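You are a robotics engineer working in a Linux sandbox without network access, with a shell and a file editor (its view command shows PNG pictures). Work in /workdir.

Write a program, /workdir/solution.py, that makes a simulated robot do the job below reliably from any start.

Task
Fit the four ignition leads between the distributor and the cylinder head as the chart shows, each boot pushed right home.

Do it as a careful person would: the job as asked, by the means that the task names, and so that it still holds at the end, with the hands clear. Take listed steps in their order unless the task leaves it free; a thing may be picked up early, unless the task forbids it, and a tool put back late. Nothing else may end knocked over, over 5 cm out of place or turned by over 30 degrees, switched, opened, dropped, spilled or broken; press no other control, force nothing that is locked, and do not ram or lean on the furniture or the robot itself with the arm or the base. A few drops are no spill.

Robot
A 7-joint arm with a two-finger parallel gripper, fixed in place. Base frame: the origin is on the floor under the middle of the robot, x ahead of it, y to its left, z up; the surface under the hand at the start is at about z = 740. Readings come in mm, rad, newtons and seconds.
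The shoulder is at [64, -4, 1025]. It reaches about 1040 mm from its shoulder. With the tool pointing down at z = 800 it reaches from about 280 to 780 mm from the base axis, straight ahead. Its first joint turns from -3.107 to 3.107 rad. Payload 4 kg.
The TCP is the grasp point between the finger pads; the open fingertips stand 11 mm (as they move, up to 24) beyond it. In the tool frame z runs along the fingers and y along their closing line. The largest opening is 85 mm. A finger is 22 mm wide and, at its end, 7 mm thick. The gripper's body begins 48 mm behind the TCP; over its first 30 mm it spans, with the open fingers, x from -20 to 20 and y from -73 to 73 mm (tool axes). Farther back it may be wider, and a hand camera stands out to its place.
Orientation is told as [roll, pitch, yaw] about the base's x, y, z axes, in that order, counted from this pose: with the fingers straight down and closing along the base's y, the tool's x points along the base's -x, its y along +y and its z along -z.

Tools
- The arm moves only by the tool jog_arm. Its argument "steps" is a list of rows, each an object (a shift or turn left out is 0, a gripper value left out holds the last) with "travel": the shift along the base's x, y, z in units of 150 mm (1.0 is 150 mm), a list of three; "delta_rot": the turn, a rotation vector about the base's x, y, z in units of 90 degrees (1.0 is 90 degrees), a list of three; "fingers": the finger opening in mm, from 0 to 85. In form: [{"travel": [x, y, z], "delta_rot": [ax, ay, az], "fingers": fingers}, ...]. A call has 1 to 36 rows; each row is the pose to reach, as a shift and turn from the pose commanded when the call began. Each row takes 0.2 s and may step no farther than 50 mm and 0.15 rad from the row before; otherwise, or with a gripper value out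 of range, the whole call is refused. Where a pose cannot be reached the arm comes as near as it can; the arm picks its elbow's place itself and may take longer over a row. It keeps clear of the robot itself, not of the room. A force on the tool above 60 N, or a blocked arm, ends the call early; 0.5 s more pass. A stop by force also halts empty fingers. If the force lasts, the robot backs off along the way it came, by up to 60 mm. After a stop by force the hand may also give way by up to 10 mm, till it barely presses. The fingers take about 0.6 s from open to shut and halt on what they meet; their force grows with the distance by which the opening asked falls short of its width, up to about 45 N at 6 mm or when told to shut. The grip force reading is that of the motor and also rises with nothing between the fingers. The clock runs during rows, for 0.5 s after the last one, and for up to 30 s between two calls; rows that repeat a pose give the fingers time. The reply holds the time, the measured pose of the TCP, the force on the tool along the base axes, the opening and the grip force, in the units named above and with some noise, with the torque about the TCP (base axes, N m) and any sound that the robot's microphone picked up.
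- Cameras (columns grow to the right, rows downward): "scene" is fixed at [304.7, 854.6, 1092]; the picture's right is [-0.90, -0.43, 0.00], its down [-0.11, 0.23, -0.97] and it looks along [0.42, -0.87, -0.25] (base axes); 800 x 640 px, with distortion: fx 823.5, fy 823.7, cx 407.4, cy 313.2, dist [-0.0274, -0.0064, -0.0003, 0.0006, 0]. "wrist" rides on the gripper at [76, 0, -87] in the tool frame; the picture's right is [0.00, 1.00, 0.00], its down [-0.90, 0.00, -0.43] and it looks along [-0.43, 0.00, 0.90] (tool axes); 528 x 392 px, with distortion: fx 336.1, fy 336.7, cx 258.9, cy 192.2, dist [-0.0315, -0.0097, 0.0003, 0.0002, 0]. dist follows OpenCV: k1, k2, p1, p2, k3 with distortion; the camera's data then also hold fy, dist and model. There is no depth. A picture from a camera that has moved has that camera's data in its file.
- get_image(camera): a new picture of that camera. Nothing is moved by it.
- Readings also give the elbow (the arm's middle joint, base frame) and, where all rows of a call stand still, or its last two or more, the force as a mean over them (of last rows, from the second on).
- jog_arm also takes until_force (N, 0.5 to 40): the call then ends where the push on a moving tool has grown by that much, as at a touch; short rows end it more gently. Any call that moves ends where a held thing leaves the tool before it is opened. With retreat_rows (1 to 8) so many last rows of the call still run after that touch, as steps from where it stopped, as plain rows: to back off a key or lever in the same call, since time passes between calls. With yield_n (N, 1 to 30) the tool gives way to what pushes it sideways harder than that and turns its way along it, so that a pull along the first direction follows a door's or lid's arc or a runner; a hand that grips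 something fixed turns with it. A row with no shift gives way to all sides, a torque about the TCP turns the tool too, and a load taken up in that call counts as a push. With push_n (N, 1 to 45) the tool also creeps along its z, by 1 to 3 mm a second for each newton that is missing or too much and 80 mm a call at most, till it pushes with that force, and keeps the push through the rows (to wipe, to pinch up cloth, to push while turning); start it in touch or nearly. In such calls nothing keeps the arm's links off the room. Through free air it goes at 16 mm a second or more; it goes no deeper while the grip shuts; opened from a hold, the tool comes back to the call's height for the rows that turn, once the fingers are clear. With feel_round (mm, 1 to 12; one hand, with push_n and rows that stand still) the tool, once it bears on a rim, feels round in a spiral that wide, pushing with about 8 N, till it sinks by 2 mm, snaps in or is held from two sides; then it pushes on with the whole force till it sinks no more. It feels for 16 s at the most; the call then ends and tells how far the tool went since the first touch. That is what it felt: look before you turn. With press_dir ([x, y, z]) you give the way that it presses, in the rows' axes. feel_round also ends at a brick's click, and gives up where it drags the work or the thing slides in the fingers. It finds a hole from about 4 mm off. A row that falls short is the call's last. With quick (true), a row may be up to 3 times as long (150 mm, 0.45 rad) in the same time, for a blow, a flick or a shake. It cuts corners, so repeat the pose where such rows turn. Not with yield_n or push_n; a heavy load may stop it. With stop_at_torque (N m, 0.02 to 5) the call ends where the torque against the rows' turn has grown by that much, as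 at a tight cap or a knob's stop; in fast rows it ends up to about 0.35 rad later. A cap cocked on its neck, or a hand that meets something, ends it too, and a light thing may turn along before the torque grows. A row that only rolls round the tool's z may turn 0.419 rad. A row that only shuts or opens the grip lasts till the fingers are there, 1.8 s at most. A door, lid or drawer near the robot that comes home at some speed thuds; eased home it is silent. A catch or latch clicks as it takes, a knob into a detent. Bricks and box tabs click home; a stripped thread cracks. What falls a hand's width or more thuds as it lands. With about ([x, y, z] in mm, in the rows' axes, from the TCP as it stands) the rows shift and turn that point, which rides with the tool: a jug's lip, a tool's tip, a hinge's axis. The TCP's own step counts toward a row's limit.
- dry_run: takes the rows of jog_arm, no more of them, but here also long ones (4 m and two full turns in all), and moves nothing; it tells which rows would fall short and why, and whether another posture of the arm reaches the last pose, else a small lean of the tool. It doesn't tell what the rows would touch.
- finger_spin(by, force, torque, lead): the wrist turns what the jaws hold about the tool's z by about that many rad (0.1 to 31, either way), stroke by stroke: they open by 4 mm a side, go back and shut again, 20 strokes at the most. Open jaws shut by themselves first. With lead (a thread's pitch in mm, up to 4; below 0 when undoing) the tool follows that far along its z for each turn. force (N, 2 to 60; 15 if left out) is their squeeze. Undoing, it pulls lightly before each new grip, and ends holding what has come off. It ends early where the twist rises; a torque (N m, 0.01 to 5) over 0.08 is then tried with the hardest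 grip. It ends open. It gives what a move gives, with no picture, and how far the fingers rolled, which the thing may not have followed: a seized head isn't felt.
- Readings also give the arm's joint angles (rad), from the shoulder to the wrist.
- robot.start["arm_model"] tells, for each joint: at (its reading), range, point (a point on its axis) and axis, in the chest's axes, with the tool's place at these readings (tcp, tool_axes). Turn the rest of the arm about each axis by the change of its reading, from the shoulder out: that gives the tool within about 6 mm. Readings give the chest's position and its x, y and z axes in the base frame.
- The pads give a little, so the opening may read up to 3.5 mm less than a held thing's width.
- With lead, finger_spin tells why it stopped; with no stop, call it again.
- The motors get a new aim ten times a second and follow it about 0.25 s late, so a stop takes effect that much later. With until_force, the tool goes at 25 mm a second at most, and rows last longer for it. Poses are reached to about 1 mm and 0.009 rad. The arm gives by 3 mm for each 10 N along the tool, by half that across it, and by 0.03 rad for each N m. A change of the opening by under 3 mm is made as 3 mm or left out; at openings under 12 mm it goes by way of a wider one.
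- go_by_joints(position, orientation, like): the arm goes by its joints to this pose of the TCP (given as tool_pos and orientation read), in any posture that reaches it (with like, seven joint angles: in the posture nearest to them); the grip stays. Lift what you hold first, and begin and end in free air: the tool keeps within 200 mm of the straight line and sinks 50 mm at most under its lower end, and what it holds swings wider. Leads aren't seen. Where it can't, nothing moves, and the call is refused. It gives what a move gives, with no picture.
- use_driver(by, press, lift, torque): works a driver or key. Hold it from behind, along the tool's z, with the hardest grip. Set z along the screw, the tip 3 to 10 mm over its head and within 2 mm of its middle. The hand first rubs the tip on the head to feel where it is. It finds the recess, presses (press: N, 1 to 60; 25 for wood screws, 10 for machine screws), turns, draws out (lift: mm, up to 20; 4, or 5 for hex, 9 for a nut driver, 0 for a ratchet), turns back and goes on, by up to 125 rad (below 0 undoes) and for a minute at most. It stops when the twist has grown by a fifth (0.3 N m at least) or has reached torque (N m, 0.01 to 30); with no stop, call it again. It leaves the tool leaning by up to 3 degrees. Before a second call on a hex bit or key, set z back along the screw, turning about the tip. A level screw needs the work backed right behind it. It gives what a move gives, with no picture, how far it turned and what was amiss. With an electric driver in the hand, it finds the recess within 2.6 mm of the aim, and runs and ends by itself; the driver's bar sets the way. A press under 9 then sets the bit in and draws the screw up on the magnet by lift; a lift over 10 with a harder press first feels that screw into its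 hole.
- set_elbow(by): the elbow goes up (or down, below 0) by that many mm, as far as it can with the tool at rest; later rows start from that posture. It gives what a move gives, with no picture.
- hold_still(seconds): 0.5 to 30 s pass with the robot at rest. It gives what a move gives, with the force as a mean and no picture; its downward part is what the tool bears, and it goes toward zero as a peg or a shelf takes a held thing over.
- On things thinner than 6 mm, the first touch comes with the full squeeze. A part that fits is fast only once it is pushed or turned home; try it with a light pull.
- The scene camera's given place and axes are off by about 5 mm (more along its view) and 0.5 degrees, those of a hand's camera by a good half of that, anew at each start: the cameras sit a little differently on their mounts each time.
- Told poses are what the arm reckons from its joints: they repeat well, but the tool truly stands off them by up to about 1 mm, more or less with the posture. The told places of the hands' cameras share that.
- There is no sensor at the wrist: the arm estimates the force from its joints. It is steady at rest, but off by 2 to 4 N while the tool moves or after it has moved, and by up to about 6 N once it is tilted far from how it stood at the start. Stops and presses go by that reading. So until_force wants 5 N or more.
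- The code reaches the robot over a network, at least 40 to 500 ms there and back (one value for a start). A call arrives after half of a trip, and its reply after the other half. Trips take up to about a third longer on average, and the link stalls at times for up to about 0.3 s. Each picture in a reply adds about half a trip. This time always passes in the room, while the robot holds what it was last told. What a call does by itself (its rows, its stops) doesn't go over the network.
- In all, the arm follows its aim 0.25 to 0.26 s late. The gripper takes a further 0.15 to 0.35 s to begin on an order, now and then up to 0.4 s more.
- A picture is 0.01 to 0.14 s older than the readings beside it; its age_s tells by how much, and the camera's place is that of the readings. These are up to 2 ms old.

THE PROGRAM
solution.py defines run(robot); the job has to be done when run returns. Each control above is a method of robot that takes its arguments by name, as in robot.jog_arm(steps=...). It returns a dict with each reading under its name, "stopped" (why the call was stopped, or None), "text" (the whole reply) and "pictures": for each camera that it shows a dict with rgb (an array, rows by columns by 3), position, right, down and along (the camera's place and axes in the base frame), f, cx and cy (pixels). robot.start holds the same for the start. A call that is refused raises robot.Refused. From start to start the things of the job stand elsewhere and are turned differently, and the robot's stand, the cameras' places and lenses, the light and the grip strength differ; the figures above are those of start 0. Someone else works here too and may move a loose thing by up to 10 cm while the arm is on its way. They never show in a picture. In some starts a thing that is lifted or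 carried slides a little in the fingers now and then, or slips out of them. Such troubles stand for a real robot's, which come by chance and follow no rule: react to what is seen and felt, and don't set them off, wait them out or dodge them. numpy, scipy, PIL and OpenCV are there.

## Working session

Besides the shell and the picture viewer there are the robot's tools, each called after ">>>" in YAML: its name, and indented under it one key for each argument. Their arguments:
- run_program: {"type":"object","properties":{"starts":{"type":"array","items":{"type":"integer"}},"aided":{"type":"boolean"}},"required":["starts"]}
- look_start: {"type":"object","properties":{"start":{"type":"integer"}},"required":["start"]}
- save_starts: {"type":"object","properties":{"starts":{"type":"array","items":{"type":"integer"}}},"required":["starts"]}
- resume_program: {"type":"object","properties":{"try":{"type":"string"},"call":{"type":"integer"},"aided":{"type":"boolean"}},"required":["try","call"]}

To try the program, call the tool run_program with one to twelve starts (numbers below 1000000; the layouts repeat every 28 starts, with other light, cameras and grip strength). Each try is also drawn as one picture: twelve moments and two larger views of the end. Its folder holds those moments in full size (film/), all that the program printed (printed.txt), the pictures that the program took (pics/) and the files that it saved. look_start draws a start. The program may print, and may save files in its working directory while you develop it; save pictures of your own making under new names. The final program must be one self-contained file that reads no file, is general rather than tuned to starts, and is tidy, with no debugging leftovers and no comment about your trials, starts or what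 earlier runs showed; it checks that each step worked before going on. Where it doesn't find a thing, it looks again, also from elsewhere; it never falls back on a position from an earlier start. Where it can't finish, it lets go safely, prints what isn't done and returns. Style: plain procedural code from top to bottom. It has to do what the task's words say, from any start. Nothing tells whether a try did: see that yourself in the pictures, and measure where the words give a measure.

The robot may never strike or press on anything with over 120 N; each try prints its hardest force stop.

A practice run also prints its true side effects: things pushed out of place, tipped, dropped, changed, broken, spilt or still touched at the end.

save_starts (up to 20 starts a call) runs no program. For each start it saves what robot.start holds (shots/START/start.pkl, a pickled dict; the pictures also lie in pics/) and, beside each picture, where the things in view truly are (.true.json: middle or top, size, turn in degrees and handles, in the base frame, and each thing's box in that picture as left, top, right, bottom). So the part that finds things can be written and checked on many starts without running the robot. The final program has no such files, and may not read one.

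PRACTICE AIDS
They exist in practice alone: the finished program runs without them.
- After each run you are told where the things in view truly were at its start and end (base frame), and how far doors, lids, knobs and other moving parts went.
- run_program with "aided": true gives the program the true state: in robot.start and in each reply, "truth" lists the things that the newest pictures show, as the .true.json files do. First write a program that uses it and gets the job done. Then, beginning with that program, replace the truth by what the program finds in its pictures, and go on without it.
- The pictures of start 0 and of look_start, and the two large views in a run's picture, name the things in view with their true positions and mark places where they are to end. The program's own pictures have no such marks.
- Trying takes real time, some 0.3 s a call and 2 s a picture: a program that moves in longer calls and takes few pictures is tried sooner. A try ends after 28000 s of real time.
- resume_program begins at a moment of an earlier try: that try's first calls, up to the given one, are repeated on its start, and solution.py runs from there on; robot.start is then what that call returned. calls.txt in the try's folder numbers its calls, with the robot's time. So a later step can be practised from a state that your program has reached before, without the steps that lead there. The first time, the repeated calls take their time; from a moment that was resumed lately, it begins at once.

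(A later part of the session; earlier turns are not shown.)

View /workdir/w/a.png

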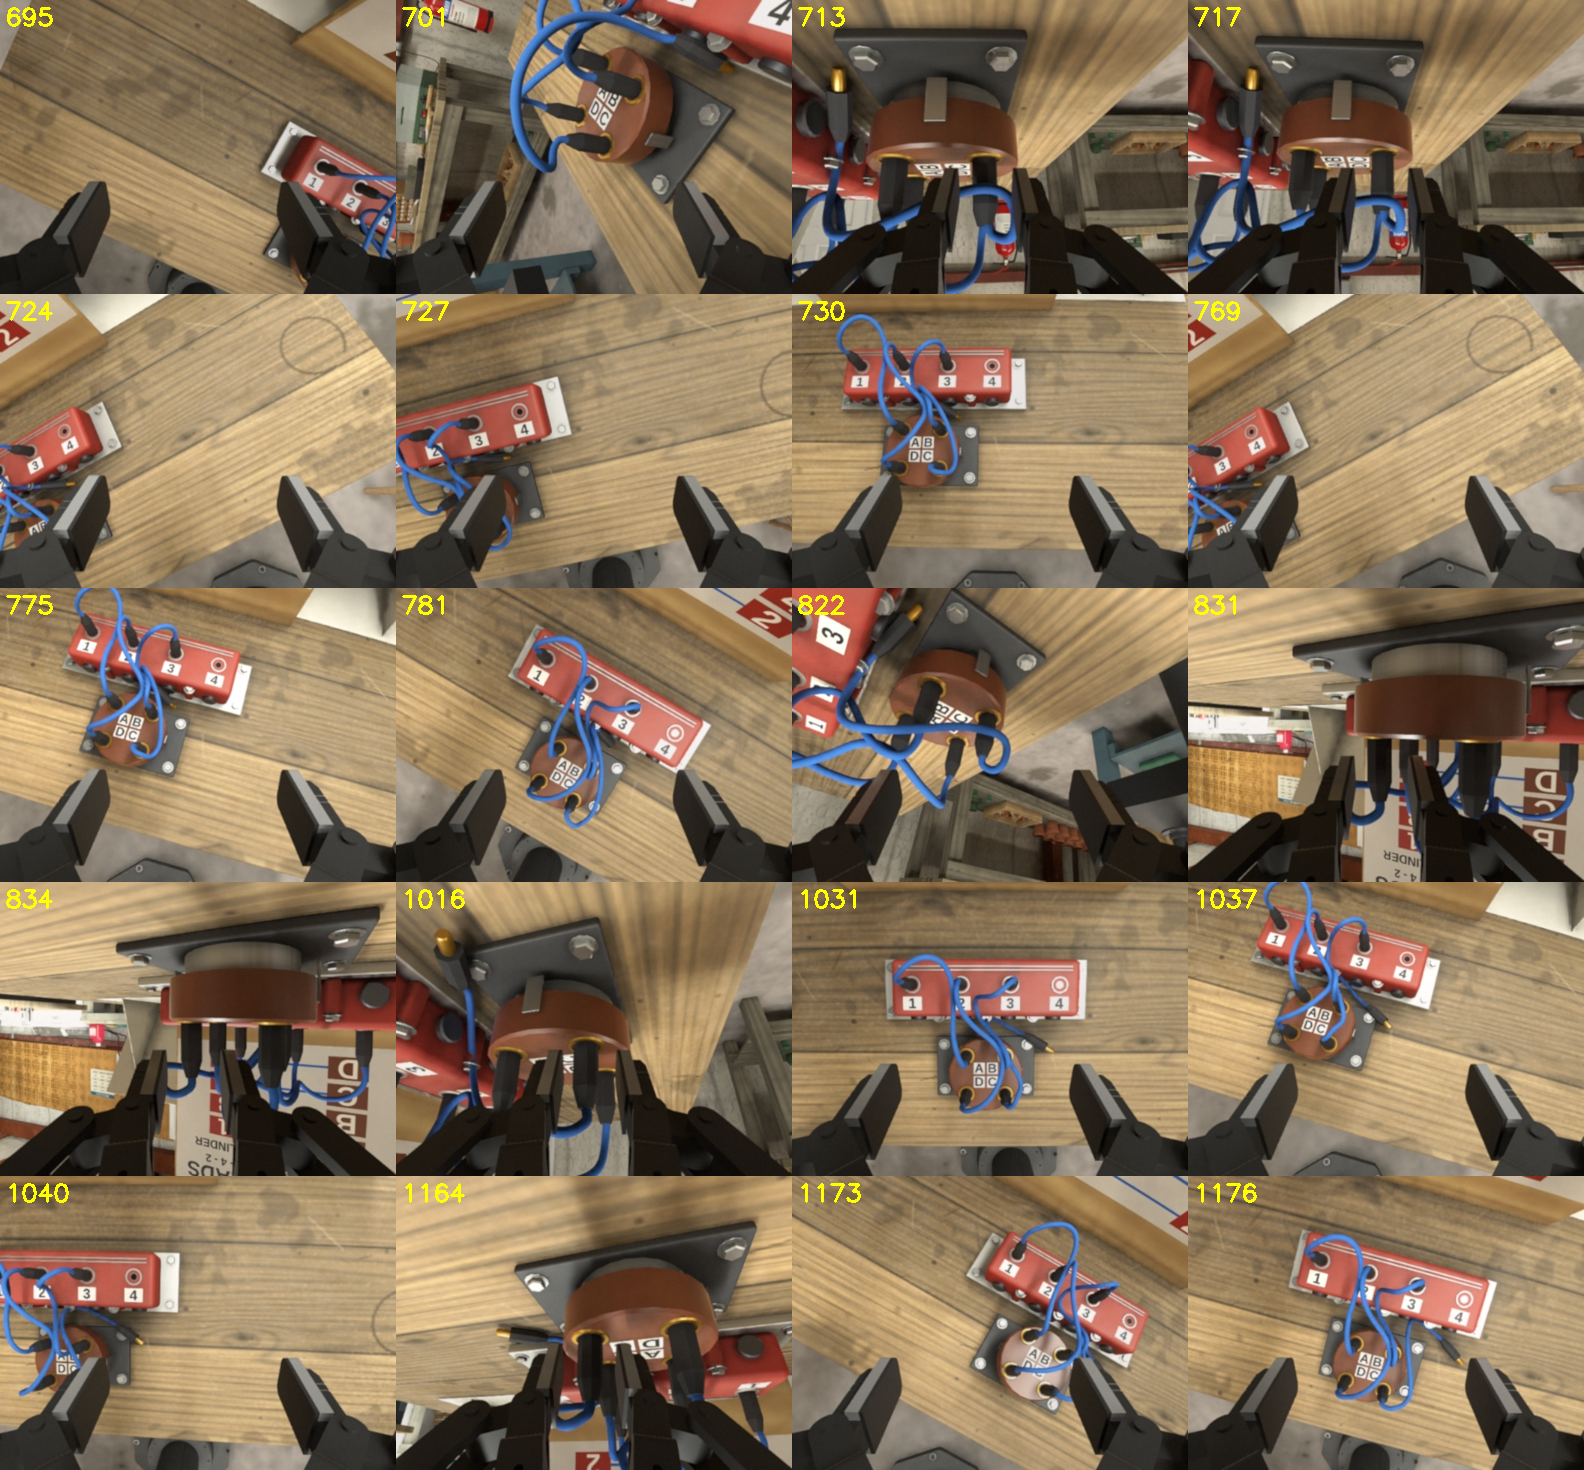

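>>> run_program:
  starts: [262,263,264,265,266,267,268,269,270,271,273,274]

```text
start 262: the program ran to its end; ended at 1089 s after 583 calls; force stops 0; side effects: none; picture: runs/039_start262/film.png
truly, at the start (base frame, mm): ignition lead middle [618.0, 131.0, 745.0]; ignition lead boot middle [496.0, 68.0, 747.0], turned 104.0 degrees; ignition lead boot middle [753.0, 152.0, 747.0], turned 109.0 degrees; ignition lead middle [598.0, 306.0, 744.0]; ignition lead boot middle [479.0, 247.0, 747.0], turned 106.0 degrees; ignition lead boot middle [732.0, 320.0, 747.0], turned 106.0 degrees; ignition lead middle [650.0, -207.0, 748.0]; ignition lead boot middle [516.0, -193.0, 748.0], turned 94.0 degrees; ignition lead boot middle [779.0, -173.0, 748.0], turned 88.0 degrees; ignition lead middle [617.0, -375.0, 744.0]; ignition lead boot middle [482.0, -376.0, 747.0], turned 101.0 degrees; ignition lead boot middle [741.0, -326.0, 747.0], turned 101.0 degrees
truly, at the end (base frame, mm): ignition lead middle [589.0, -120.0, 871.0]; ignition lead boot middle [674.0, -142.0, 815.0], turned 74.0 degrees; ignition lead boot middle [517.0, -68.0, 809.0], turned -128.0 degrees; ignition lead middle [647.0, 14.0, 863.0]; ignition lead boot middle [674.0, 62.0, 815.0], turned -115.0 degrees; ignition lead boot middle [573.0, -12.0, 809.0], turned -38.0 degrees; ignition lead middle [600.0, 14.0, 870.0]; ignition lead boot middle [674.0, -6.0, 815.0], turned 170.0 degrees; ignition lead boot middle [517.0, -12.0, 809.0], turned 91.0 degrees; ignition lead middle [634.0, -49.0, 850.0]; ignition lead boot middle [573.0, -68.0, 809.0], turned 53.0 degrees; ignition lead boot middle [674.0, -74.0, 815.0], turned -123.0 degrees
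Lead A-1 is fitted.
Lead B-3 is fitted.
Lead C-4 is fitted.
Lead D-2 is fitted.

start 263: the program ran to its end; ended at 1118 s after 596 calls; force stops 0; side effects: none; picture: runs/039_start263/film.png
truly, at the start (base frame, mm): ignition lead middle [646.0, 210.0, 744.0]; ignition lead boot middle [530.0, 143.0, 747.0], turned 110.0 degrees; ignition lead boot middle [778.0, 232.0, 747.0], turned 110.0 degrees; ignition lead middle [695.0, 317.0, 744.0]; ignition lead boot middle [562.0, 303.0, 747.0], turned 86.0 degrees; ignition lead boot middle [825.0, 283.0, 747.0], turned 86.0 degrees; ignition lead middle [624.0, -193.0, 744.0]; ignition lead boot middle [493.0, -162.0, 747.0], turned 87.0 degrees; ignition lead boot middle [757.0, -174.0, 747.0], turned 87.0 degrees; ignition lead middle [662.0, -318.0, 744.0]; ignition lead boot middle [528.0, -318.0, 747.0], turned 101.0 degrees; ignition lead boot middle [787.0, -270.0, 747.0], turned 101.0 degrees
truly, at the end (base frame, mm): ignition lead middle [651.0, 92.0, 870.0]; ignition lead boot middle [623.0, 38.0, 809.0], turned 66.0 degrees; ignition lead boot middle [724.0, 112.0, 815.0], turned 166.0 degrees; ignition lead middle [641.0, -64.0, 865.0]; ignition lead boot middle [724.0, -92.0, 815.0], turned 57.0 degrees; ignition lead boot middle [567.0, -18.0, 809.0], turned -142.0 degrees; ignition lead middle [640.0, 23.0, 863.0]; ignition lead boot middle [567.0, 38.0, 809.0], turned -36.0 degrees; ignition lead boot middle [724.0, 44.0, 815.0], turned -108.0 degrees; ignition lead middle [685.0, -12.0, 843.0]; ignition lead boot middle [623.0, -18.0, 809.0], turned 53.0 degrees; ignition lead boot middle [724.0, -24.0, 815.0], turned -117.0 degrees
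Lead A-1 is fitted.
Lead B-3 is fitted.
Lead C-4 is fitted.
Lead D-2 is fitted.

start 264: the program ran to its end; ended at 980 s after 594 calls; force stops 0; side effects: none; picture: runs/039_start264/film.png
truly, at the start (base frame, mm): ignition lead middle [709.0, 151.0, 744.0]; ignition lead boot middle [594.0, 82.0, 747.0], turned 110.0 degrees; ignition lead boot middle [842.0, 174.0, 747.0], turned 110.0 degrees; ignition lead middle [701.0, 260.0, 744.0]; ignition lead boot middle [573.0, 222.0, 747.0], turned 96.0 degrees; ignition lead boot middle [835.0, 251.0, 747.0], turned 96.0 degrees; ignition lead middle [684.0, -205.0, 749.0]; ignition lead boot middle [555.0, -163.0, 748.0], turned 82.0 degrees; ignition lead boot middle [816.0, -202.0, 748.0], turned 79.0 degrees; ignition lead middle [675.0, -361.0, 744.0]; ignition lead boot middle [544.0, -328.0, 747.0], turned 87.0 degrees; ignition lead boot middle [808.0, -343.0, 747.0], turned 87.0 degrees
truly, at the end (base frame, mm): ignition lead middle [696.0, 14.0, 864.0]; ignition lead boot middle [724.0, 62.0, 815.0], turned -125.0 degrees; ignition lead boot middle [623.0, -12.0, 809.0], turned -54.0 degrees; ignition lead middle [637.0, -118.0, 867.0]; ignition lead boot middle [724.0, -142.0, 815.0], turned 54.0 degrees; ignition lead boot middle [567.0, -68.0, 809.0], turned 173.0 degrees; ignition lead middle [662.0, -98.0, 865.0]; ignition lead boot middle [622.0, -68.0, 809.0], turned 53.0 degrees; ignition lead boot middle [724.0, -74.0, 815.0], turned -123.0 degrees; ignition lead middle [651.0, 8.0, 869.0]; ignition lead boot middle [724.0, -6.0, 815.0], turned 162.0 degrees; ignition lead boot middle [567.0, -12.0, 809.0], turned 84.0 degrees
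Lead A-1 is fitted.
Lead B-3 is fitted.
Lead C-4 is fitted.
Lead D-2 is fitted.

start 265: the program ran to its end; ended at 1022 s after 591 calls; force stops 0; side effects: none; picture: runs/039_start265/film.png
truly, at the start (base frame, mm): ignition lead middle [624.0, 127.0, 749.0]; ignition lead boot middle [492.0, 92.0, 748.0], turned 97.0 degrees; ignition lead middle [672.0, 306.0, 744.0]; ignition lead boot middle [552.0, 247.0, 747.0], turned 106.0 degrees; ignition lead boot middle [806.0, 319.0, 747.0], turned 106.0 degrees; ignition lead middle [657.0, -170.0, 753.0]; ignition lead boot middle [518.0, -178.0, 747.0], turned 104.0 degrees; ignition lead boot middle [774.0, -113.0, 747.0], turned 104.0 degrees; ignition lead middle [642.0, -326.0, 744.0]; ignition lead boot middle [508.0, -307.0, 747.0], turned 92.0 degrees; ignition lead boot middle [772.0, -296.0, 747.0], turned 92.0 degrees
truly, at the end (base frame, mm): ignition lead middle [588.0, -112.0, 873.0]; ignition lead boot middle [674.0, -142.0, 815.0], turned 71.0 degrees; ignition lead boot middle [517.0, -68.0, 809.0], turned -128.0 degrees; ignition lead middle [647.0, 14.0, 863.0]; ignition lead boot middle [674.0, 62.0, 815.0], turned -114.0 degrees; ignition lead boot middle [573.0, -12.0, 809.0], turned -38.0 degrees; ignition lead middle [613.0, -99.0, 859.0]; ignition lead boot middle [573.0, -68.0, 809.0], turned 51.0 degrees; ignition lead boot middle [674.0, -74.0, 815.0], turned -127.0 degrees; ignition lead middle [599.0, 10.0, 869.0]; ignition lead boot middle [674.0, -6.0, 815.0], turned 156.0 degrees; ignition lead boot middle [517.0, -12.0, 809.0], turned 98.0 degrees
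Lead A-1 is fitted.
Lead B-3 is fitted.
Lead C-4 is fitted.
Lead D-2 is fitted.

start 266: the program ran to its end; ended at 1201 s after 578 calls; force stops 0; side effects: none; picture: runs/039_start266/film.png
truly, at the start (base frame, mm): ignition lead middle [528.0, 181.0, 744.0]; ignition lead boot middle [405.0, 129.0, 747.0], turned 102.0 degrees; ignition lead boot middle [663.0, 186.0, 747.0], turned 102.0 degrees; ignition lead middle [535.0, 265.0, 744.0]; ignition lead boot middle [403.0, 240.0, 747.0], turned 90.0 degrees; ignition lead boot middle [667.0, 241.0, 747.0], turned 90.0 degrees; ignition lead middle [577.0, -231.0, 744.0]; ignition lead boot middle [457.0, -171.0, 747.0], turned 74.0 degrees; ignition lead boot middle [711.0, -243.0, 747.0], turned 74.0 degrees; ignition lead middle [566.0, -315.0, 744.0]; ignition lead boot middle [434.0, -293.0, 747.0], turned 91.0 degrees; ignition lead boot middle [698.0, -287.0, 747.0], turned 91.0 degrees
truly, at the end (base frame, mm): ignition lead middle [551.0, 43.0, 872.0]; ignition lead boot middle [523.0, -12.0, 809.0], turned 82.0 degrees; ignition lead boot middle [624.0, 62.0, 815.0], turned 139.0 degrees; ignition lead middle [539.0, -116.0, 868.0]; ignition lead boot middle [624.0, -142.0, 815.0], turned 71.0 degrees; ignition lead boot middle [467.0, -68.0, 809.0], turned -128.0 degrees; ignition lead middle [580.0, -70.0, 843.0]; ignition lead boot middle [523.0, -68.0, 809.0], turned 53.0 degrees; ignition lead boot middle [624.0, -74.0, 815.0], turned -116.0 degrees; ignition lead middle [540.0, -30.0, 865.0]; ignition lead boot middle [467.0, -12.0, 809.0], turned -36.0 degrees; ignition lead boot middle [624.0, -6.0, 815.0], turned -95.0 degrees
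Lead A-1 is fitted.
Lead B-3 is fitted.
Lead C-4 is fitted.
Lead D-2 is fitted.

start 267: the program ran to its end; ended at 1133 s after 625 calls; force stops 0; side effects: none; picture: runs/039_start267/film.png
truly, at the start (base frame, mm): ignition lead middle [714.0, 238.0, 753.0]; ignition lead boot middle [579.0, 273.0, 747.0], turned 65.0 degrees; ignition lead boot middle [819.0, 162.0, 747.0], turned 64.0 degrees; ignition lead middle [686.0, 282.0, 744.0]; ignition lead boot middle [570.0, 216.0, 747.0], turned 109.0 degrees; ignition lead boot middle [819.0, 303.0, 747.0], turned 109.0 degrees; ignition lead middle [695.0, -40.0, 749.0]; ignition lead boot middle [557.0, -41.0, 748.0], turned 101.0 degrees; ignition lead boot middle [816.0, 11.0, 748.0], turned 99.0 degrees; ignition lead middle [645.0, -216.0, 744.0]; ignition lead boot middle [524.0, -158.0, 747.0], turned 75.0 degrees; ignition lead boot middle [779.0, -227.0, 747.0], turned 75.0 degrees
truly, at the end (base frame, mm): ignition lead middle [649.0, 188.0, 873.0]; ignition lead boot middle [623.0, 137.0, 809.0], turned 67.0 degrees; ignition lead boot middle [724.0, 212.0, 815.0], turned 161.0 degrees; ignition lead middle [637.0, 31.0, 865.0]; ignition lead boot middle [724.0, 8.0, 815.0], turned 70.0 degrees; ignition lead boot middle [567.0, 82.0, 809.0], turned -172.0 degrees; ignition lead middle [634.0, 118.0, 859.0]; ignition lead boot middle [567.0, 138.0, 809.0], turned -21.0 degrees; ignition lead boot middle [724.0, 144.0, 815.0], turned -112.0 degrees; ignition lead middle [685.0, 86.0, 843.0]; ignition lead boot middle [623.0, 82.0, 809.0], turned 68.0 degrees; ignition lead boot middle [724.0, 76.0, 815.0], turned -87.0 degrees
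Lead A-1 is fitted.
Lead B-3 is fitted.
Lead C-4 is fitted.
Lead D-2 is fitted.

start 268: the program ran to its end; ended at 999 s after 585 calls; force stops 0; side effects: none; picture: runs/039_start268/film.png
truly, at the start (base frame, mm): ignition lead middle [644.0, 345.0, 744.0]; ignition lead boot middle [516.0, 305.0, 747.0], turned 97.0 degrees; ignition lead boot middle [778.0, 338.0, 747.0], turned 97.0 degrees; ignition lead middle [700.0, 451.0, 744.0]; ignition lead boot middle [567.0, 460.0, 747.0], turned 76.0 degrees; ignition lead boot middle [823.0, 395.0, 747.0], turned 76.0 degrees; ignition lead middle [629.0, -114.0, 744.0]; ignition lead boot middle [495.0, -99.0, 747.0], turned 94.0 degrees; ignition lead boot middle [758.0, -80.0, 747.0], turned 94.0 degrees; ignition lead middle [657.0, -191.0, 744.0]; ignition lead boot middle [527.0, -154.0, 747.0], turned 85.0 degrees; ignition lead boot middle [790.0, -178.0, 747.0], turned 85.0 degrees
truly, at the end (base frame, mm): ignition lead middle [697.0, 164.0, 866.0]; ignition lead boot middle [724.0, 212.0, 815.0], turned -128.0 degrees; ignition lead boot middle [623.0, 138.0, 809.0], turned -38.0 degrees; ignition lead middle [637.0, 32.0, 865.0]; ignition lead boot middle [724.0, 8.0, 815.0], turned 72.0 degrees; ignition lead boot middle [567.0, 82.0, 809.0], turned -173.0 degrees; ignition lead middle [681.0, 104.0, 849.0]; ignition lead boot middle [623.0, 82.0, 809.0], turned 69.0 degrees; ignition lead boot middle [724.0, 76.0, 815.0], turned -89.0 degrees; ignition lead middle [640.0, 122.0, 862.0]; ignition lead boot middle [567.0, 138.0, 809.0], turned -22.0 degrees; ignition lead boot middle [724.0, 144.0, 815.0], turned -117.0 degrees
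Lead A-1 is fitted.
Lead B-3 is fitted.
Lead C-4 is fitted.
Lead D-2 is fitted.

start 269: the program ran to its end; ended at 994 s after 589 calls; force stops 0; side effects: none; picture: runs/039_start269/film.png
truly, at the start (base frame, mm): ignition lead middle [622.0, 209.0, 751.0]; ignition lead boot middle [485.0, 193.0, 748.0], turned 86.0 degrees; ignition lead boot middle [756.0, 189.0, 750.0], turned 62.0 degrees; ignition lead middle [639.0, 340.0, 744.0]; ignition lead boot middle [516.0, 286.0, 747.0], turned 103.0 degrees; ignition lead boot middle [773.0, 348.0, 747.0], turned 103.0 degrees; ignition lead middle [629.0, -142.0, 750.0]; ignition lead boot middle [498.0, -104.0, 748.0], turned 84.0 degrees; ignition lead boot middle [760.0, -136.0, 748.0], turned 79.0 degrees; ignition lead middle [641.0, -204.0, 744.0]; ignition lead boot middle [515.0, -156.0, 747.0], turned 80.0 degrees; ignition lead boot middle [775.0, -203.0, 747.0], turned 80.0 degrees
truly, at the end (base frame, mm): ignition lead middle [640.0, 59.0, 883.0]; ignition lead boot middle [674.0, 112.0, 815.0], turned -64.0 degrees; ignition lead boot middle [573.0, 38.0, 809.0], turned -68.0 degrees; ignition lead middle [593.0, -61.0, 866.0]; ignition lead boot middle [674.0, -92.0, 815.0], turned 56.0 degrees; ignition lead boot middle [517.0, -18.0, 809.0], turned -127.0 degrees; ignition lead middle [634.0, 1.0, 871.0]; ignition lead boot middle [573.0, -18.0, 809.0], turned 74.0 degrees; ignition lead boot middle [674.0, -25.0, 815.0], turned -158.0 degrees; ignition lead middle [589.0, 23.0, 866.0]; ignition lead boot middle [517.0, 38.0, 809.0], turned -37.0 degrees; ignition lead boot middle [674.0, 44.0, 815.0], turned -89.0 degrees
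Lead A-1 is fitted.
Lead B-3 is fitted.
Lead C-4 is fitted.
Lead D-2 is fitted.

start 270: the program ran to its end; ended at 2994 s after 1686 calls; force stops 0; side effects: none; picture: runs/039_start270/film.png
truly, at the start (base frame, mm): ignition lead middle [609.0, 50.0, 753.0]; ignition lead boot middle [471.0, 74.0, 747.0], turned 72.0 degrees; ignition lead boot middle [713.0, -22.0, 747.0], turned 62.0 degrees; ignition lead middle [533.0, 220.0, 744.0]; ignition lead boot middle [410.0, 167.0, 747.0], turned 103.0 degrees; ignition lead boot middle [667.0, 227.0, 747.0], turned 103.0 degrees; ignition lead middle [585.0, -320.0, 744.0]; ignition lead boot middle [451.0, -311.0, 747.0], turned 97.0 degrees; ignition lead boot middle [713.0, -281.0, 747.0], turned 97.0 degrees; ignition lead middle [577.0, -398.0, 744.0]; ignition lead boot middle [444.0, -422.0, 747.0], turned 111.0 degrees; ignition lead boot middle [691.0, -329.0, 747.0], turned 111.0 degrees
truly, at the end (base frame, mm): ignition lead middle [498.0, -157.0, 883.0]; ignition lead boot middle [467.0, -118.0, 809.0], turned 127.0 degrees; ignition lead boot middle [525.0, -187.0, 862.0], turned -18.0 degrees; ignition lead middle [552.0, -7.0, 874.0]; ignition lead boot middle [523.0, -63.0, 809.0], turned 67.0 degrees; ignition lead boot middle [624.0, 12.0, 815.0], turned 141.0 degrees; ignition lead middle [583.0, -100.0, 848.0]; ignition lead boot middle [523.0, -118.0, 809.0], turned 54.0 degrees; ignition lead boot middle [624.0, -124.0, 815.0], turned -123.0 degrees; ignition lead middle [542.0, -80.0, 873.0]; ignition lead boot middle [467.0, -62.0, 809.0], turned -35.0 degrees; ignition lead boot middle [624.0, -57.0, 815.0], turned -77.0 degrees
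Lead A-1 is fitted.
Lead B-3 is fitted.
Not done: lead C-4 is not home at both ends.
Lead D-2 is fitted.

start 271: the program ran to its end; ended at 1110 s after 618 calls; force stops 0; side effects: none; picture: runs/039_start271/film.png
truly, at the start (base frame, mm): ignition lead middle [650.0, 260.0, 750.0]; ignition lead boot middle [513.0, 276.0, 748.0], turned 73.0 degrees; ignition lead boot middle [766.0, 199.0, 748.0], turned 72.0 degrees; ignition lead middle [607.0, 424.0, 744.0]; ignition lead boot middle [483.0, 372.0, 747.0], turned 103.0 degrees; ignition lead boot middle [741.0, 430.0, 747.0], turned 103.0 degrees; ignition lead middle [638.0, -73.0, 744.0]; ignition lead boot middle [518.0, -13.0, 747.0], turned 74.0 degrees; ignition lead boot middle [772.0, -86.0, 747.0], turned 74.0 degrees; ignition lead middle [582.0, -143.0, 744.0]; ignition lead boot middle [454.0, -101.0, 747.0], turned 82.0 degrees; ignition lead boot middle [716.0, -136.0, 747.0], turned 82.0 degrees
truly, at the end (base frame, mm): ignition lead middle [585.0, 32.0, 865.0]; ignition lead boot middle [674.0, 8.0, 815.0], turned 62.0 degrees; ignition lead boot middle [517.0, 82.0, 809.0], turned -169.0 degrees; ignition lead middle [647.0, 164.0, 866.0]; ignition lead boot middle [674.0, 212.0, 815.0], turned -118.0 degrees; ignition lead boot middle [573.0, 138.0, 809.0], turned -38.0 degrees; ignition lead middle [592.0, 123.0, 861.0]; ignition lead boot middle [517.0, 138.0, 809.0], turned -6.0 degrees; ignition lead boot middle [674.0, 144.0, 815.0], turned -121.0 degrees; ignition lead middle [640.0, 103.0, 873.0]; ignition lead boot middle [573.0, 82.0, 809.0], turned 68.0 degrees; ignition lead boot middle [674.0, 76.0, 815.0], turned -122.0 degrees
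Lead A-1 is fitted.
Lead B-3 is fitted.
Lead C-4 is fitted.
Lead D-2 is fitted.

start 273: the program ran to its end; ended at 995 s after 593 calls; force stops 0; side effects: none; picture: runs/039_start273/film.png
truly, at the start (base frame, mm): ignition lead middle [646.0, 293.0, 744.0]; ignition lead boot middle [518.0, 251.0, 747.0], turned 98.0 degrees; ignition lead boot middle [780.0, 288.0, 747.0], turned 98.0 degrees; ignition lead middle [625.0, 387.0, 744.0]; ignition lead boot middle [513.0, 314.0, 747.0], turned 113.0 degrees; ignition lead boot middle [756.0, 416.0, 747.0], turned 113.0 degrees; ignition lead middle [681.0, -150.0, 744.0]; ignition lead boot middle [555.0, -103.0, 747.0], turned 80.0 degrees; ignition lead boot middle [815.0, -149.0, 747.0], turned 80.0 degrees; ignition lead middle [646.0, -284.0, 744.0]; ignition lead boot middle [531.0, -214.0, 747.0], turned 70.0 degrees; ignition lead boot middle [778.0, -306.0, 747.0], turned 70.0 degrees
truly, at the end (base frame, mm): ignition lead middle [697.0, 113.0, 863.0]; ignition lead boot middle [724.0, 162.0, 815.0], turned -109.0 degrees; ignition lead boot middle [623.0, 88.0, 809.0], turned -38.0 degrees; ignition lead middle [638.0, -17.0, 863.0]; ignition lead boot middle [724.0, -42.0, 815.0], turned 54.0 degrees; ignition lead boot middle [567.0, 32.0, 809.0], turned -173.0 degrees; ignition lead middle [649.0, 110.0, 869.0]; ignition lead boot middle [724.0, 94.0, 815.0], turned 161.0 degrees; ignition lead boot middle [567.0, 88.0, 809.0], turned 98.0 degrees; ignition lead middle [675.0, 11.0, 845.0]; ignition lead boot middle [623.0, 32.0, 809.0], turned 53.0 degrees; ignition lead boot middle [724.0, 26.0, 815.0], turned -86.0 degrees
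Lead A-1 is fitted.
Lead B-3 is fitted.
Lead C-4 is fitted.
Lead D-2 is fitted.

start 274: the program ran to its end; ended at 1341 s after 627 calls; force stops 0; side effects: none; picture: runs/039_start274/film.png
truly, at the start (base frame, mm): ignition lead middle [710.0, 218.0, 750.0]; ignition lead boot middle [579.0, 252.0, 748.0], turned 65.0 degrees; ignition lead boot middle [818.0, 141.0, 748.0], turned 64.0 degrees; ignition lead middle [647.0, 343.0, 744.0]; ignition lead boot middle [513.0, 340.0, 747.0], turned 81.0 degrees; ignition lead boot middle [774.0, 298.0, 747.0], turned 81.0 degrees; ignition lead middle [679.0, -92.0, 749.0]; ignition lead boot middle [550.0, -50.0, 748.0], turned 81.0 degrees; ignition lead boot middle [811.0, -90.0, 748.0], turned 78.0 degrees; ignition lead middle [684.0, -283.0, 744.0]; ignition lead boot middle [557.0, -238.0, 747.0], turned 81.0 degrees; ignition lead boot middle [818.0, -279.0, 747.0], turned 81.0 degrees
truly, at the end (base frame, mm): ignition lead middle [644.0, -9.0, 869.0]; ignition lead boot middle [724.0, -42.0, 815.0], turned 18.0 degrees; ignition lead boot middle [567.0, 32.0, 809.0], turned -140.0 degrees; ignition lead middle [697.0, 114.0, 865.0]; ignition lead boot middle [724.0, 162.0, 815.0], turned -107.0 degrees; ignition lead boot middle [623.0, 88.0, 809.0], turned -39.0 degrees; ignition lead middle [658.0, 0.0, 865.0]; ignition lead boot middle [622.0, 32.0, 809.0], turned 51.0 degrees; ignition lead boot middle [724.0, 26.0, 815.0], turned -124.0 degrees; ignition lead middle [640.0, 72.0, 861.0]; ignition lead boot middle [567.0, 88.0, 809.0], turned -22.0 degrees; ignition lead boot middle [724.0, 94.0, 815.0], turned -119.0 degrees
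Lead A-1 is fitted.
Lead B-3 is fitted.
Lead C-4 is fitted.
Lead D-2 is fitted.
```

View /workdir/runs/039_start270/film.png

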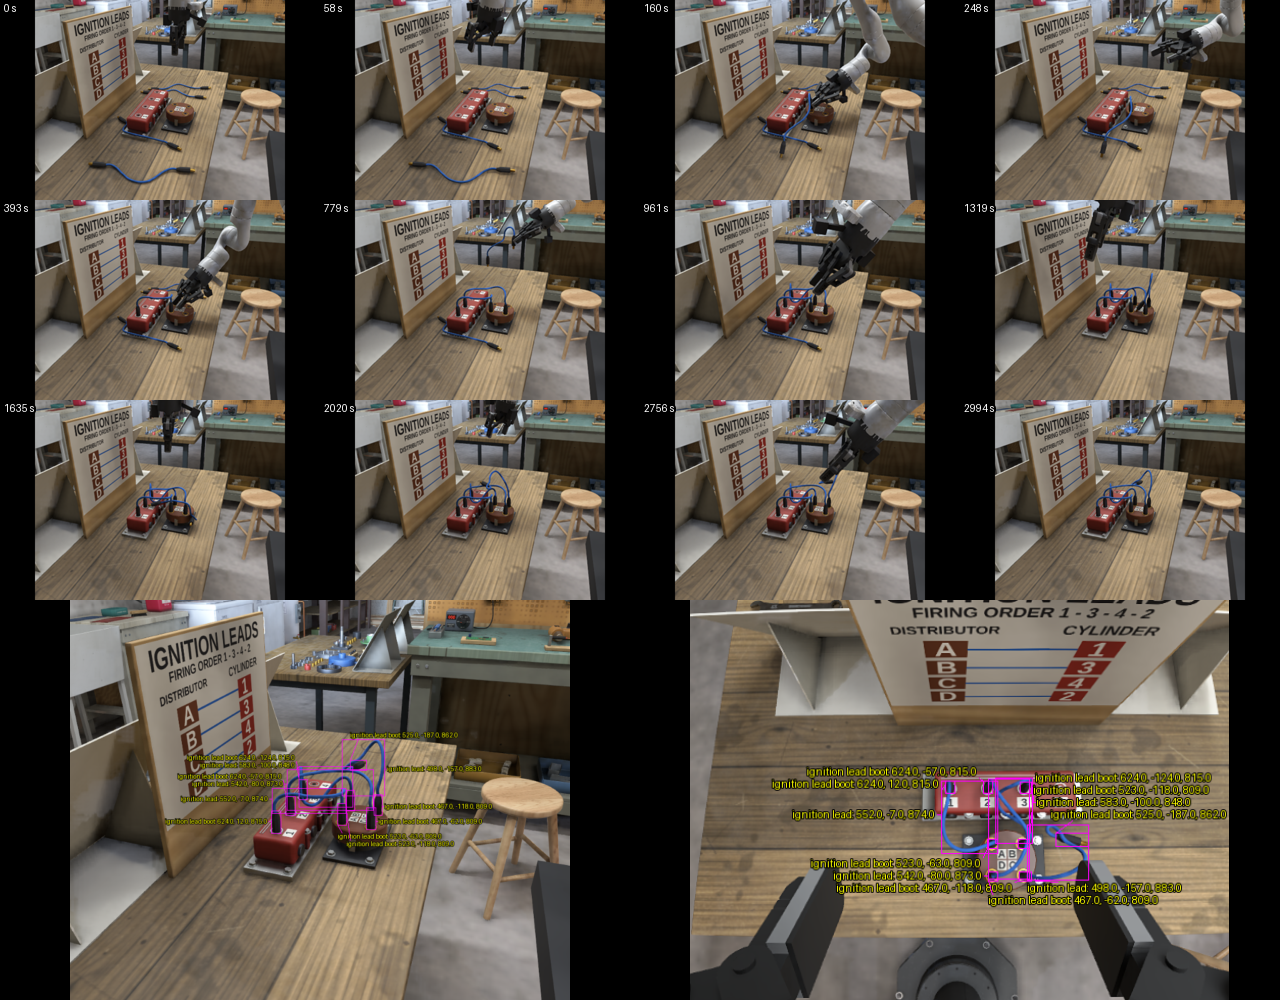

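```bash
cd /workdir && cat > w/cs.py <<'E'
import sys
L=[l.split() for l in open('/workdir/runs/%s/calls.txt'%sys.argv[1])]
ab={'jog_arm':'j','get_image':'I','hold_still':'h','go_by_joints':'G','dry_run':'d'}
s=''
for i,l in enumerate(L):
    if i%100==0: s+='\n%4s %7s '%(l[0],l[1])
    s+=ab.get(l[3],'?')
print(s)
E
python3 w/cs.py 039_start270; mkdir -p w/keep; cp -r runs/039_start270 runs/038_start328 w/keep/; du -sh w/keep
```

```text
   1     8.1 GhIGhIGhIGhIGhIGhIGhIGhIGhIGhIGhIGhIGhIGGGGhIGhIjGjhIjjjhIjjhIjjjjjjjhIjjjjjjjjjhIjjjjjjjjjhIjjjjjjj
 101   182.6 jhIjjjjjjjjjhIjjjjjjjjjhIjjjjjjjjjhIjjjjjjjjjjjjjjjjjjjjhIjjGjGGhIGhIGhIGhIGhIGhIGhIGhIGhIjGjhIjjjhI
 201   315.3 jhIjjjjjjjjjjjjjjjjjjjjjhIjjGjGhIGhIGhIGhIGhIGhIGhIjGjhIjjjhIjjjjjjjjjjjjjjjjjjhIjjGjGhIGhIGhIGhIGhI
 301   462.9 GhIGhIGGGGGGhIGhIjGGGGGGGjhIjjjhIjjhIjjjjjjjjjjjjjjjjjhIjjGjjhIGhIGhIGhIGhIGhIGhIjGjhIjjjhIjhIjjjjjj
 401   664.8 jjjjjjjjjjjjjjjjjhIjjGjGhIGhIGhIGhIGhIGhIGhIGGGhIGhIjGjhIjjjhIjjhIjjjjjjjjjjjjjjjjjjjjhIjjGjGGhIGhIG
 501   840.5 hIGhIGhIGhIGhIjGjhIjjjhIjhIjjjjjjjjjjjjjjjjjjjjjjhIjjGjGhIGhIGhIGhIGhIGhIGhIjGjjjjjjjjhIjjGjGhIGhIGh
 601  1035.8 IGhIGhIGhIGhIGGGhIGhIjGjhIjjjhIjjjhIjjjjjjjjjhIjjjjjjjjjjjjjjjjjjjjjjjjjhIjjGjGGhIGhIGhIGhIGhIGGhIGh
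 701  1224.3 IGhIGhIGhIGhIGhIGGhIGhIGhIGhIGhIGhIGhIGGhIGhIGhIGhIGhIGhIGhIGGGhIGGGhIjGGGjhIjjjhIjjjjjjjjjjjjjjjjhI
 801  1434.9 jjGjGhIGhIGhIGhIGhIGhIGhIGGhIGhIGhIGhIGhIGhIGhIGGGhIGGGhIjGGGjhIjhIjjGjGhIGhIGhIGhIGhIGhIGhIGGhIGhIG
 901  1591.7 hIGhIGhIGhIGhIjGGGGGGGjjjjjjjjhIjjGjGhIGhIGhIGhIGhIGhIGGhIGhIGhIGhIGhIGhIGhIGhIGGhIGhIGhIGhIGhIGhIGh
1001  1760.6 IjGGGjjjjjjjjhIjjGjGhIGhIGhIGhIGhIGhIGhIGGGhIGGGGhIjGGGGjhIjjjhIjjjhIjjjjjjjjjjjjjjjjjjjjjjjhIjjGjGG
1101  2008.9 hIGhIGhIGhIGhIGGhIGhIGhIGhIjGGhIGhIGhIGGhIGhIGhIGhIGhIGhIGhIGGhIGhIGhIGhIGhIGhIGhIGGGhIGGGhIjGjhIjjj
1201  2162.9 hIjjjjjjhIjjjjjjjjjjjjjjjjjjhIjjGjGGhIGhIGhIGhIGhIGhIGhIGGhIGhIGhIGhIGhIGhIGhIGGhIGhIGGhIGhIGhIGhIGh
1301  2340.6 IGhIGhIGGhIGhIGhIGhIGhIGhIGhIGhIGhIGhIGhIGhIGGGhIGhIGGhIGhIGhIGhIGhIGhIGhIGhIGGGhIGGhIGhIGhIGhIGhIGh
1401  2501.7 IGhIGGhIGhIGhIGhIGhIGhIGhIGhIGhIjGjhIjjjhIjjjjjjhIjjjjjjjjjjjjjjjjjhIjjGjGGhIGhIGhIGhIGhIGGhIGhIGGGh
1501  2672.0 IGGGhIGhIGhIGhIGhIGhIGGhIGhIGhIGhIGhIGhIGhIGGhIGhIGhIGhIGhIGhIGhIGGGGGGhIGGGGGGhIjGjhIjjjhIjjjjjjhIj
1601  2871.9 jjjjjjjjjjjjjjjjjhIjjGjGGhIGhIGhIGhIGhIGGhIGhIGhIGhIGhIGhIGhIGGhIGhIGhIGhIGhIGhIGhIG
198M	w/keep
```

```bash
cd /workdir && cat s/0head.py | sed -n 1,58p; cat s/2model.py
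```

```text
"""Fits four ignition leads between a distributor and a cylinder head, as the chart shows.

Lengths are in mm. A boot is known by its shoulder `at` and the direction `d` of its pin.
A pose is a pair: the place of the TCP and the tool's axes as the columns of a matrix.
"""
import cv2
import numpy as np
from scipy.optimize import least_squares, linear_sum_assignment
from scipy.spatial import ConvexHull
from scipy.spatial.transform import Rotation
import pickle, time  #D
np.set_printoptions(precision=2, suppress=True, linewidth=200)  #D

UP = np.array([0.0, 0.0, 1.0])
BENCH_Z = 740.0

# The robot.
FINGERS_DOWN = np.diag([-1.0, 1.0, -1.0])
LENS_AT = np.array([76.0, 0.0, -87.0])
LENS_AXES = np.array([[0.0, -0.903, -0.43], [1.0, 0.0, 0.0], [0.0, -0.43, 0.903]])
REST_POSTURE = np.array([0.0, -0.15, 0.0, 1.35, 0.0, 1.3, 0.0])
WIDE, AJAR, NARROW, SHUT = 85.0, 28.0, 21.0, 15.0
HOVER = 21.0

# A lead: its pin, the straight part of its boot, the whole boot, and the cable between the boots.
PIN, BODY, BOOT, CABLE = 14.0, 28.0, 40.0, 250.0

# The engine parts and what stands round them, from the bench under the distributor's middle.
SOCKETS = {'A': (28, 28, 56.4), 'B': (28, -28, 56.4), 'C': (-28, -28, 56.4), 'D': (-28, 28, 56.4),
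           '1': (129, 102, 62.4), '2': (129, 34, 62.4), '3': (129, -34, 62.4), '4': (129, -102, 62.4)}
BLOCKS = np.array([((-143, -1500, -80), (400, 1500, 0)), ((-50, -79, -9), (50, 79, 8)),
                   ((78, -160, -9), (174, 160, 8)), ((86, -131, 0), (166, 131, 62)),
                   ((72, -116, 0), (90, 116, 48)), ((284, -215, 0), (400, 215, 440)),
                   ((300, -1500, 0), (400, 1500, 260))], np.float32)
POSTS = [(0, 0, 55, 56)] + [(x, side * y, 9, 16) for x, y in ((-37, 66), (37, 66), (90, 147), (162, 147))
                            for side in (-1, 1)]

# The layers of a classified picture.
RUBBER, BRASS, BLUE, SHOWN = range(4)

# What is known at present: the last reply, the arm's model, the engine's place, the boots.
S = {}


def log(*a):  #D
    with open('log.txt', 'a') as f:  #D
        print('%3d %6.1f' % (S.get('calls', 0), S['reply']['clock']), *a, file=f)  #D
#D
#D
# ---------------------------------------------------------------- geometry

def unit(v):
    return v / np.linalg.norm(v, axis=-1, keepdims=True)


def length(v):
    return np.linalg.norm(v, axis=-1)

# ---------------------------------------------------------------- the hand and the room round it

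def finger_parts(width):
    """The fingers as convex slabs in the tool frame: their corners and the spacing of test points on them."""
    h = width / 2
    tip = np.sqrt(57.5 ** 2 - (h - 5.5) ** 2) - 33.4
    swing = np.arcsin(37 / 57.5) - np.arcsin((h - 5.5) / 57.5) - 0.12
    ky, kz = 30.6 + 31.7 * np.cos(swing), -83.5 + 31.7 * np.sin(swing)
    outlines = [(11, [(h, tip), (h + 7, tip), (h, tip - 37), (h + 7, tip - 37)], 6),
                (9, [(h + 7, tip - 15), (h + 12, tip - 18), (h + 7, tip - 37), (h + 19, tip - 37)], 9),
                (14, [(h + 3, tip - 37), (h + 19, tip - 38), (h + 3, tip - 55), (h + 34, tip - 50)], 10),
                (20, [(h + 2, tip - 39), (h + 14, tip - 39), (7, -78), (20, -78)], 14),
                (12, [(h + 20, tip - 54), (h + 31, tip - 48), (ky - 20, kz - 14), (ky + 8, kz)], 14)]
    return [(np.array([(x, side * y, z) for x in (-half, half) for y, z in outline], float), pitch)
            for half, outline, pitch in outlines for side in (-1, 1)]


def box(lo, hi):
    return np.array([(x, y, z) for x in (lo[0], hi[0]) for z in (lo[2], hi[2]) for y in (lo[1], hi[1])], float)


def hand_model(width):
    """The hand at an opening: points on it, the room that each should keep, and the planes of its convex parts."""
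    if width not in S['hands']:
        lens = box((-14, -13, -28), (14, 13, -1)) @ LENS_AXES.T + LENS_AT
        parts = finger_parts(width) + [
            (box((-30, -37, -105), (30, 37, -66)), 20), (box((-38, -38, -150), (38, 38, -105)), 26),
            (box((-60, -20, -122), (-36, 20, -86)), 14), (lens, 14), (box((36, -8, -122), (80, 8, -100)), 16),
            (box((36, -45, -160), (76, 45, -126)), 20), (box((-42, -42, -350), (42, 42, -150)), 42)]
        points = []
        for corners, pitch in parts:
            c = corners.reshape(2, 2, 2, 3)
            counts = [int(np.ceil(length(np.diff(c, axis=k)).max() / pitch)) + 1 for k in range(3)]
            u = np.stack(np.meshgrid(*[np.linspace(0, 1, n) for n in counts], indexing='ij'), -1).reshape(-1, 3)
            u = u[((u == 0) | (u == 1)).any(1)]
            w = np.stack([1 - u, u], -1)
            points.append(np.einsum('ni,nj,nk,ijkx->nx', w[:, 0], w[:, 1], w[:, 2], c))
        points = np.concatenate(points)
        jaws = box((-11, -width / 2, -13), (11, width / 2, 24))
        planes = [np.unique(ConvexHull(c).equations.round(5), axis=0) for c in [c for c, _ in parts] + [jaws]]
        S['hands'][width] = points, 0.6 + 0.05 * (24 - points[:, 2]), planes
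    return S['hands'][width]


def solid_gap(P):
    """The distance of points from the bench, the chart, the distributor and the head."""
    x, y, z = np.moveaxis(((P - S['origin']) @ spin(S['yaw'])).astype(np.float32), -1, 0).copy()
    gap = np.inf
    for lo, hi in BLOCKS:
        flat = np.maximum(np.maximum(lo[0] - x, x - hi[0]), np.maximum(lo[1] - y, y - hi[1]))
        gap = np.minimum(gap, np.maximum(flat, np.maximum(lo[2] - z, z - hi[2])))
    for px, py, radius, height in POSTS:
        flat = np.sqrt((x - px) ** 2 + (y - py) ** 2) - radius
        gap = np.minimum(gap, np.maximum(flat, np.maximum(-9 - z, z - height)))
    return gap


def in_sight(view, point):
    """Whether no engine part stands between the camera and the point."""
    return solid_gap(point + np.arange(12, 150, 8.0)[:, None] * unit(view['position'] - point)).min() > -3


def hand_room(p, R, width):
    """For each pose, the room that the hand has to spare from solid things."""
    points, margin, _ = hand_model(width)
    return (solid_gap(p[:, None] + points @ R.transpose(0, 2, 1)) - margin).min(1)


def clutter(boots, without=()):
    """Balls (x, y, z, radius, cost of touching) that cover the boots and their cables, but for some boots' own."""
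    balls = [np.zeros((0, 5))]
    for boot in boots:
        if any(boot is b for b in without):
            continue
        cost = 6.0 if boot['socket'] else 1.5
        balls.append([(*(boot['at'] + s * boot['d']), radius, cost)
                      for s, radius in ((9, 4), (-4, 8), (-11, 8), (-18, 8), (-25, 8), (-34, 6))])
        if not any(boot['mate'] is b for b in without):
            cable = boot['cable']
            cost = np.where(solid_gap(cable) < 12, 1.0, 0.25) * (1 if boot['mate'] is None else 0.5)
            balls.append(np.column_stack([cable, np.full(len(cable), 3.0), cost]))
    return np.concatenate(balls)


def touch_cost(p, R, width, balls, jaws=True):
    """For each pose, the cost of the balls that the hand touches, or has between its jaws."""
    local = (balls[:, :3] - p[:, None]) @ R
    near = (np.abs(local[..., 0] - 20) < 100) & (np.abs(local[..., 1]) < width / 2 + 60) & (local[..., 2] < 45)
    points = local[near]
    planes = hand_model(width)[2]
    gap = np.full(near.shape, 99.0)
    gap[near] = np.min([(part[:, :3] @ points.T + part[:, 3:]).max(0) for part in planes[:None if jaws else -1]], 0)
    return ramp(gap - balls[:, 3], 4, -2) ** 2 @ balls[:, 4]


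# ---------------------------------------------------------------- the arm's model

def read_arm(start):
    arm = {key: np.array(value, float) for key, value in start['arm_model'].items()}
    arm['axis'] = unit(arm['axis'])
    arm['tool_axes'] = Rotation.from_matrix(arm['tool_axes'].T).as_matrix()
    arm['chest'] = np.array(start['chest position'], float)
    arm['cross'] = np.cross(np.eye(3), arm['axis'][:, None])
    return arm


def arm_poses(Q):
    """For rows of joint angles: the TCP, the tool's axes, the Jacobian (m, rad) and the joints' places."""
    arm = S['arm']
    R, shift = np.tile(np.eye(3), (len(Q), 1, 1)), arm['chest']
    axes, joints = np.empty((2, len(Q), 7, 3))
    for j, (axis, point, K) in enumerate(zip(arm['axis'], arm['point'], arm['cross'])):
        axes[:, j], joints[:, j] = R @ axis, R @ point + shift
        angle = (Q[:, j] - arm['at'][j])[:, None, None]
        R = R @ (np.eye(3) + np.sin(angle) * K + (1 - np.cos(angle)) * (K @ K))
        shift = joints[:, j] - R @ point
    p = R @ arm['tcp'] + shift
    J = np.concatenate([np.cross(axes, p[:, None] - joints) / 1000, axes], 2).transpose(0, 2, 1)
    return p, R @ arm['tool_axes'], J, joints


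def solve_arm(Q, p, R, rounds):
    """Moves postures toward poses by the least joint motion; gives them and whether each arrived."""
    for _ in range(rounds):
        now, axes, J, _ = arm_poses(Q)
        error = np.concatenate([(p - now) / 1000, turn_of(R @ axes.transpose(0, 2, 1))], 1)
        Jt = J.transpose(0, 2, 1)
        change = (Jt @ np.linalg.solve(J @ Jt + 1e-4 * np.eye(6), error[..., None]))[..., 0]
        change /= np.maximum(1, np.abs(change).max(1, keepdims=True) / 0.5)
        Q = np.clip(Q + change, *S['arm']['range'].T)
    return Q, length(error) < 0.005


def seed_postures(p):
    """Postures to start from for a TCP at p: the elbow up or to a side, the wrist either way round."""
    return np.array([(np.radians(bearing(p)) + 0.5 * elbow, 0.4, elbow, 1.5, roll, bend, twist)
                     for elbow in (-1.2, -0.5, 0.0, 0.5, 1.2)
                     for roll, bend in ((0, 1), (0, -0.8), (1.5, 0.8), (-1.5, 0.8))
                     for twist in (-1.8, 0.0, 1.8)])


def posture_cost(Q):
    """The cost of postures that near a joint's end, put the elbow low or behind, or the forearm near something."""
    lo, hi = S['arm']['range'].T
    joints = arm_poses(Q)[3]
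    forearm = joints[:, 3:4] + np.linspace(0, 1, 6)[:, None] * (joints[:, 5:6] - joints[:, 3:4])
    return (8 * (ramp(np.minimum(Q - lo, hi - Q), 0.3, 0) ** 3).sum(1)
            + 3 * ramp(Q[:, 1], -0.15, -0.3) + 3 * ramp(Q[:, 3], 0.7, 0.2) ** 2
            + 3 * ramp(joints[:, 3, 2], BENCH_Z + 380, BENCH_Z + 200) + 20 * ramp(solid_gap(forearm).min(1), 95, 70))


def way_cost(poses):
    """The best posture to start a way through the poses from, and its cost."""
    Q, arrived = solve_arm(seed_postures(poses[0][0]), *poses[0], 20)
    starts = Q = Q[arrived]
    cost = np.zeros(len(Q))
    for p, R in between(poses, 45, 0.25):
        if not len(Q):
            break
        before = Q
        Q, arrived = solve_arm(Q, p, R, 3)
        strain = 3 * ramp(np.abs(Q - before).max(1), 0.35, 0.8) + 0.7 * ramp(np.abs(Q[:, 5]), 0.4, 0.1)
        cost = np.maximum(cost, posture_cost(Q) + strain)
        keep = arrived & (cost < 6)
        starts, Q, cost = starts[keep], Q[keep], cost[keep]
    if not len(Q):
        return None, np.inf
    cost = cost + 0.03 * length(starts - REST_POSTURE)
    return starts[np.argmin(cost)], cost.min()


def wrist_from_shoulder(p, R):
    arm = S['arm']
    return p - R[..., 2] * length(arm['tcp'] - arm['point'][5]) - arm['chest'] - arm['point'][1]


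def within_reach(p, R):
    """For each pose, whether the wrist is neither too near the shoulder nor too far from it."""
    span = length(wrist_from_shoulder(p, R))
    return (span > 280) & (span < 722)


def drawn_in(p, R):
    """The pose, shifted toward the robot at its own height if it would stretch the arm."""
    wrist = wrist_from_shoulder(p, R)
    excess = length(wrist[:2]) - np.sqrt(670 ** 2 - wrist[2] ** 2)
    return p - max(excess, 0) * heading(bearing(wrist)), R
```

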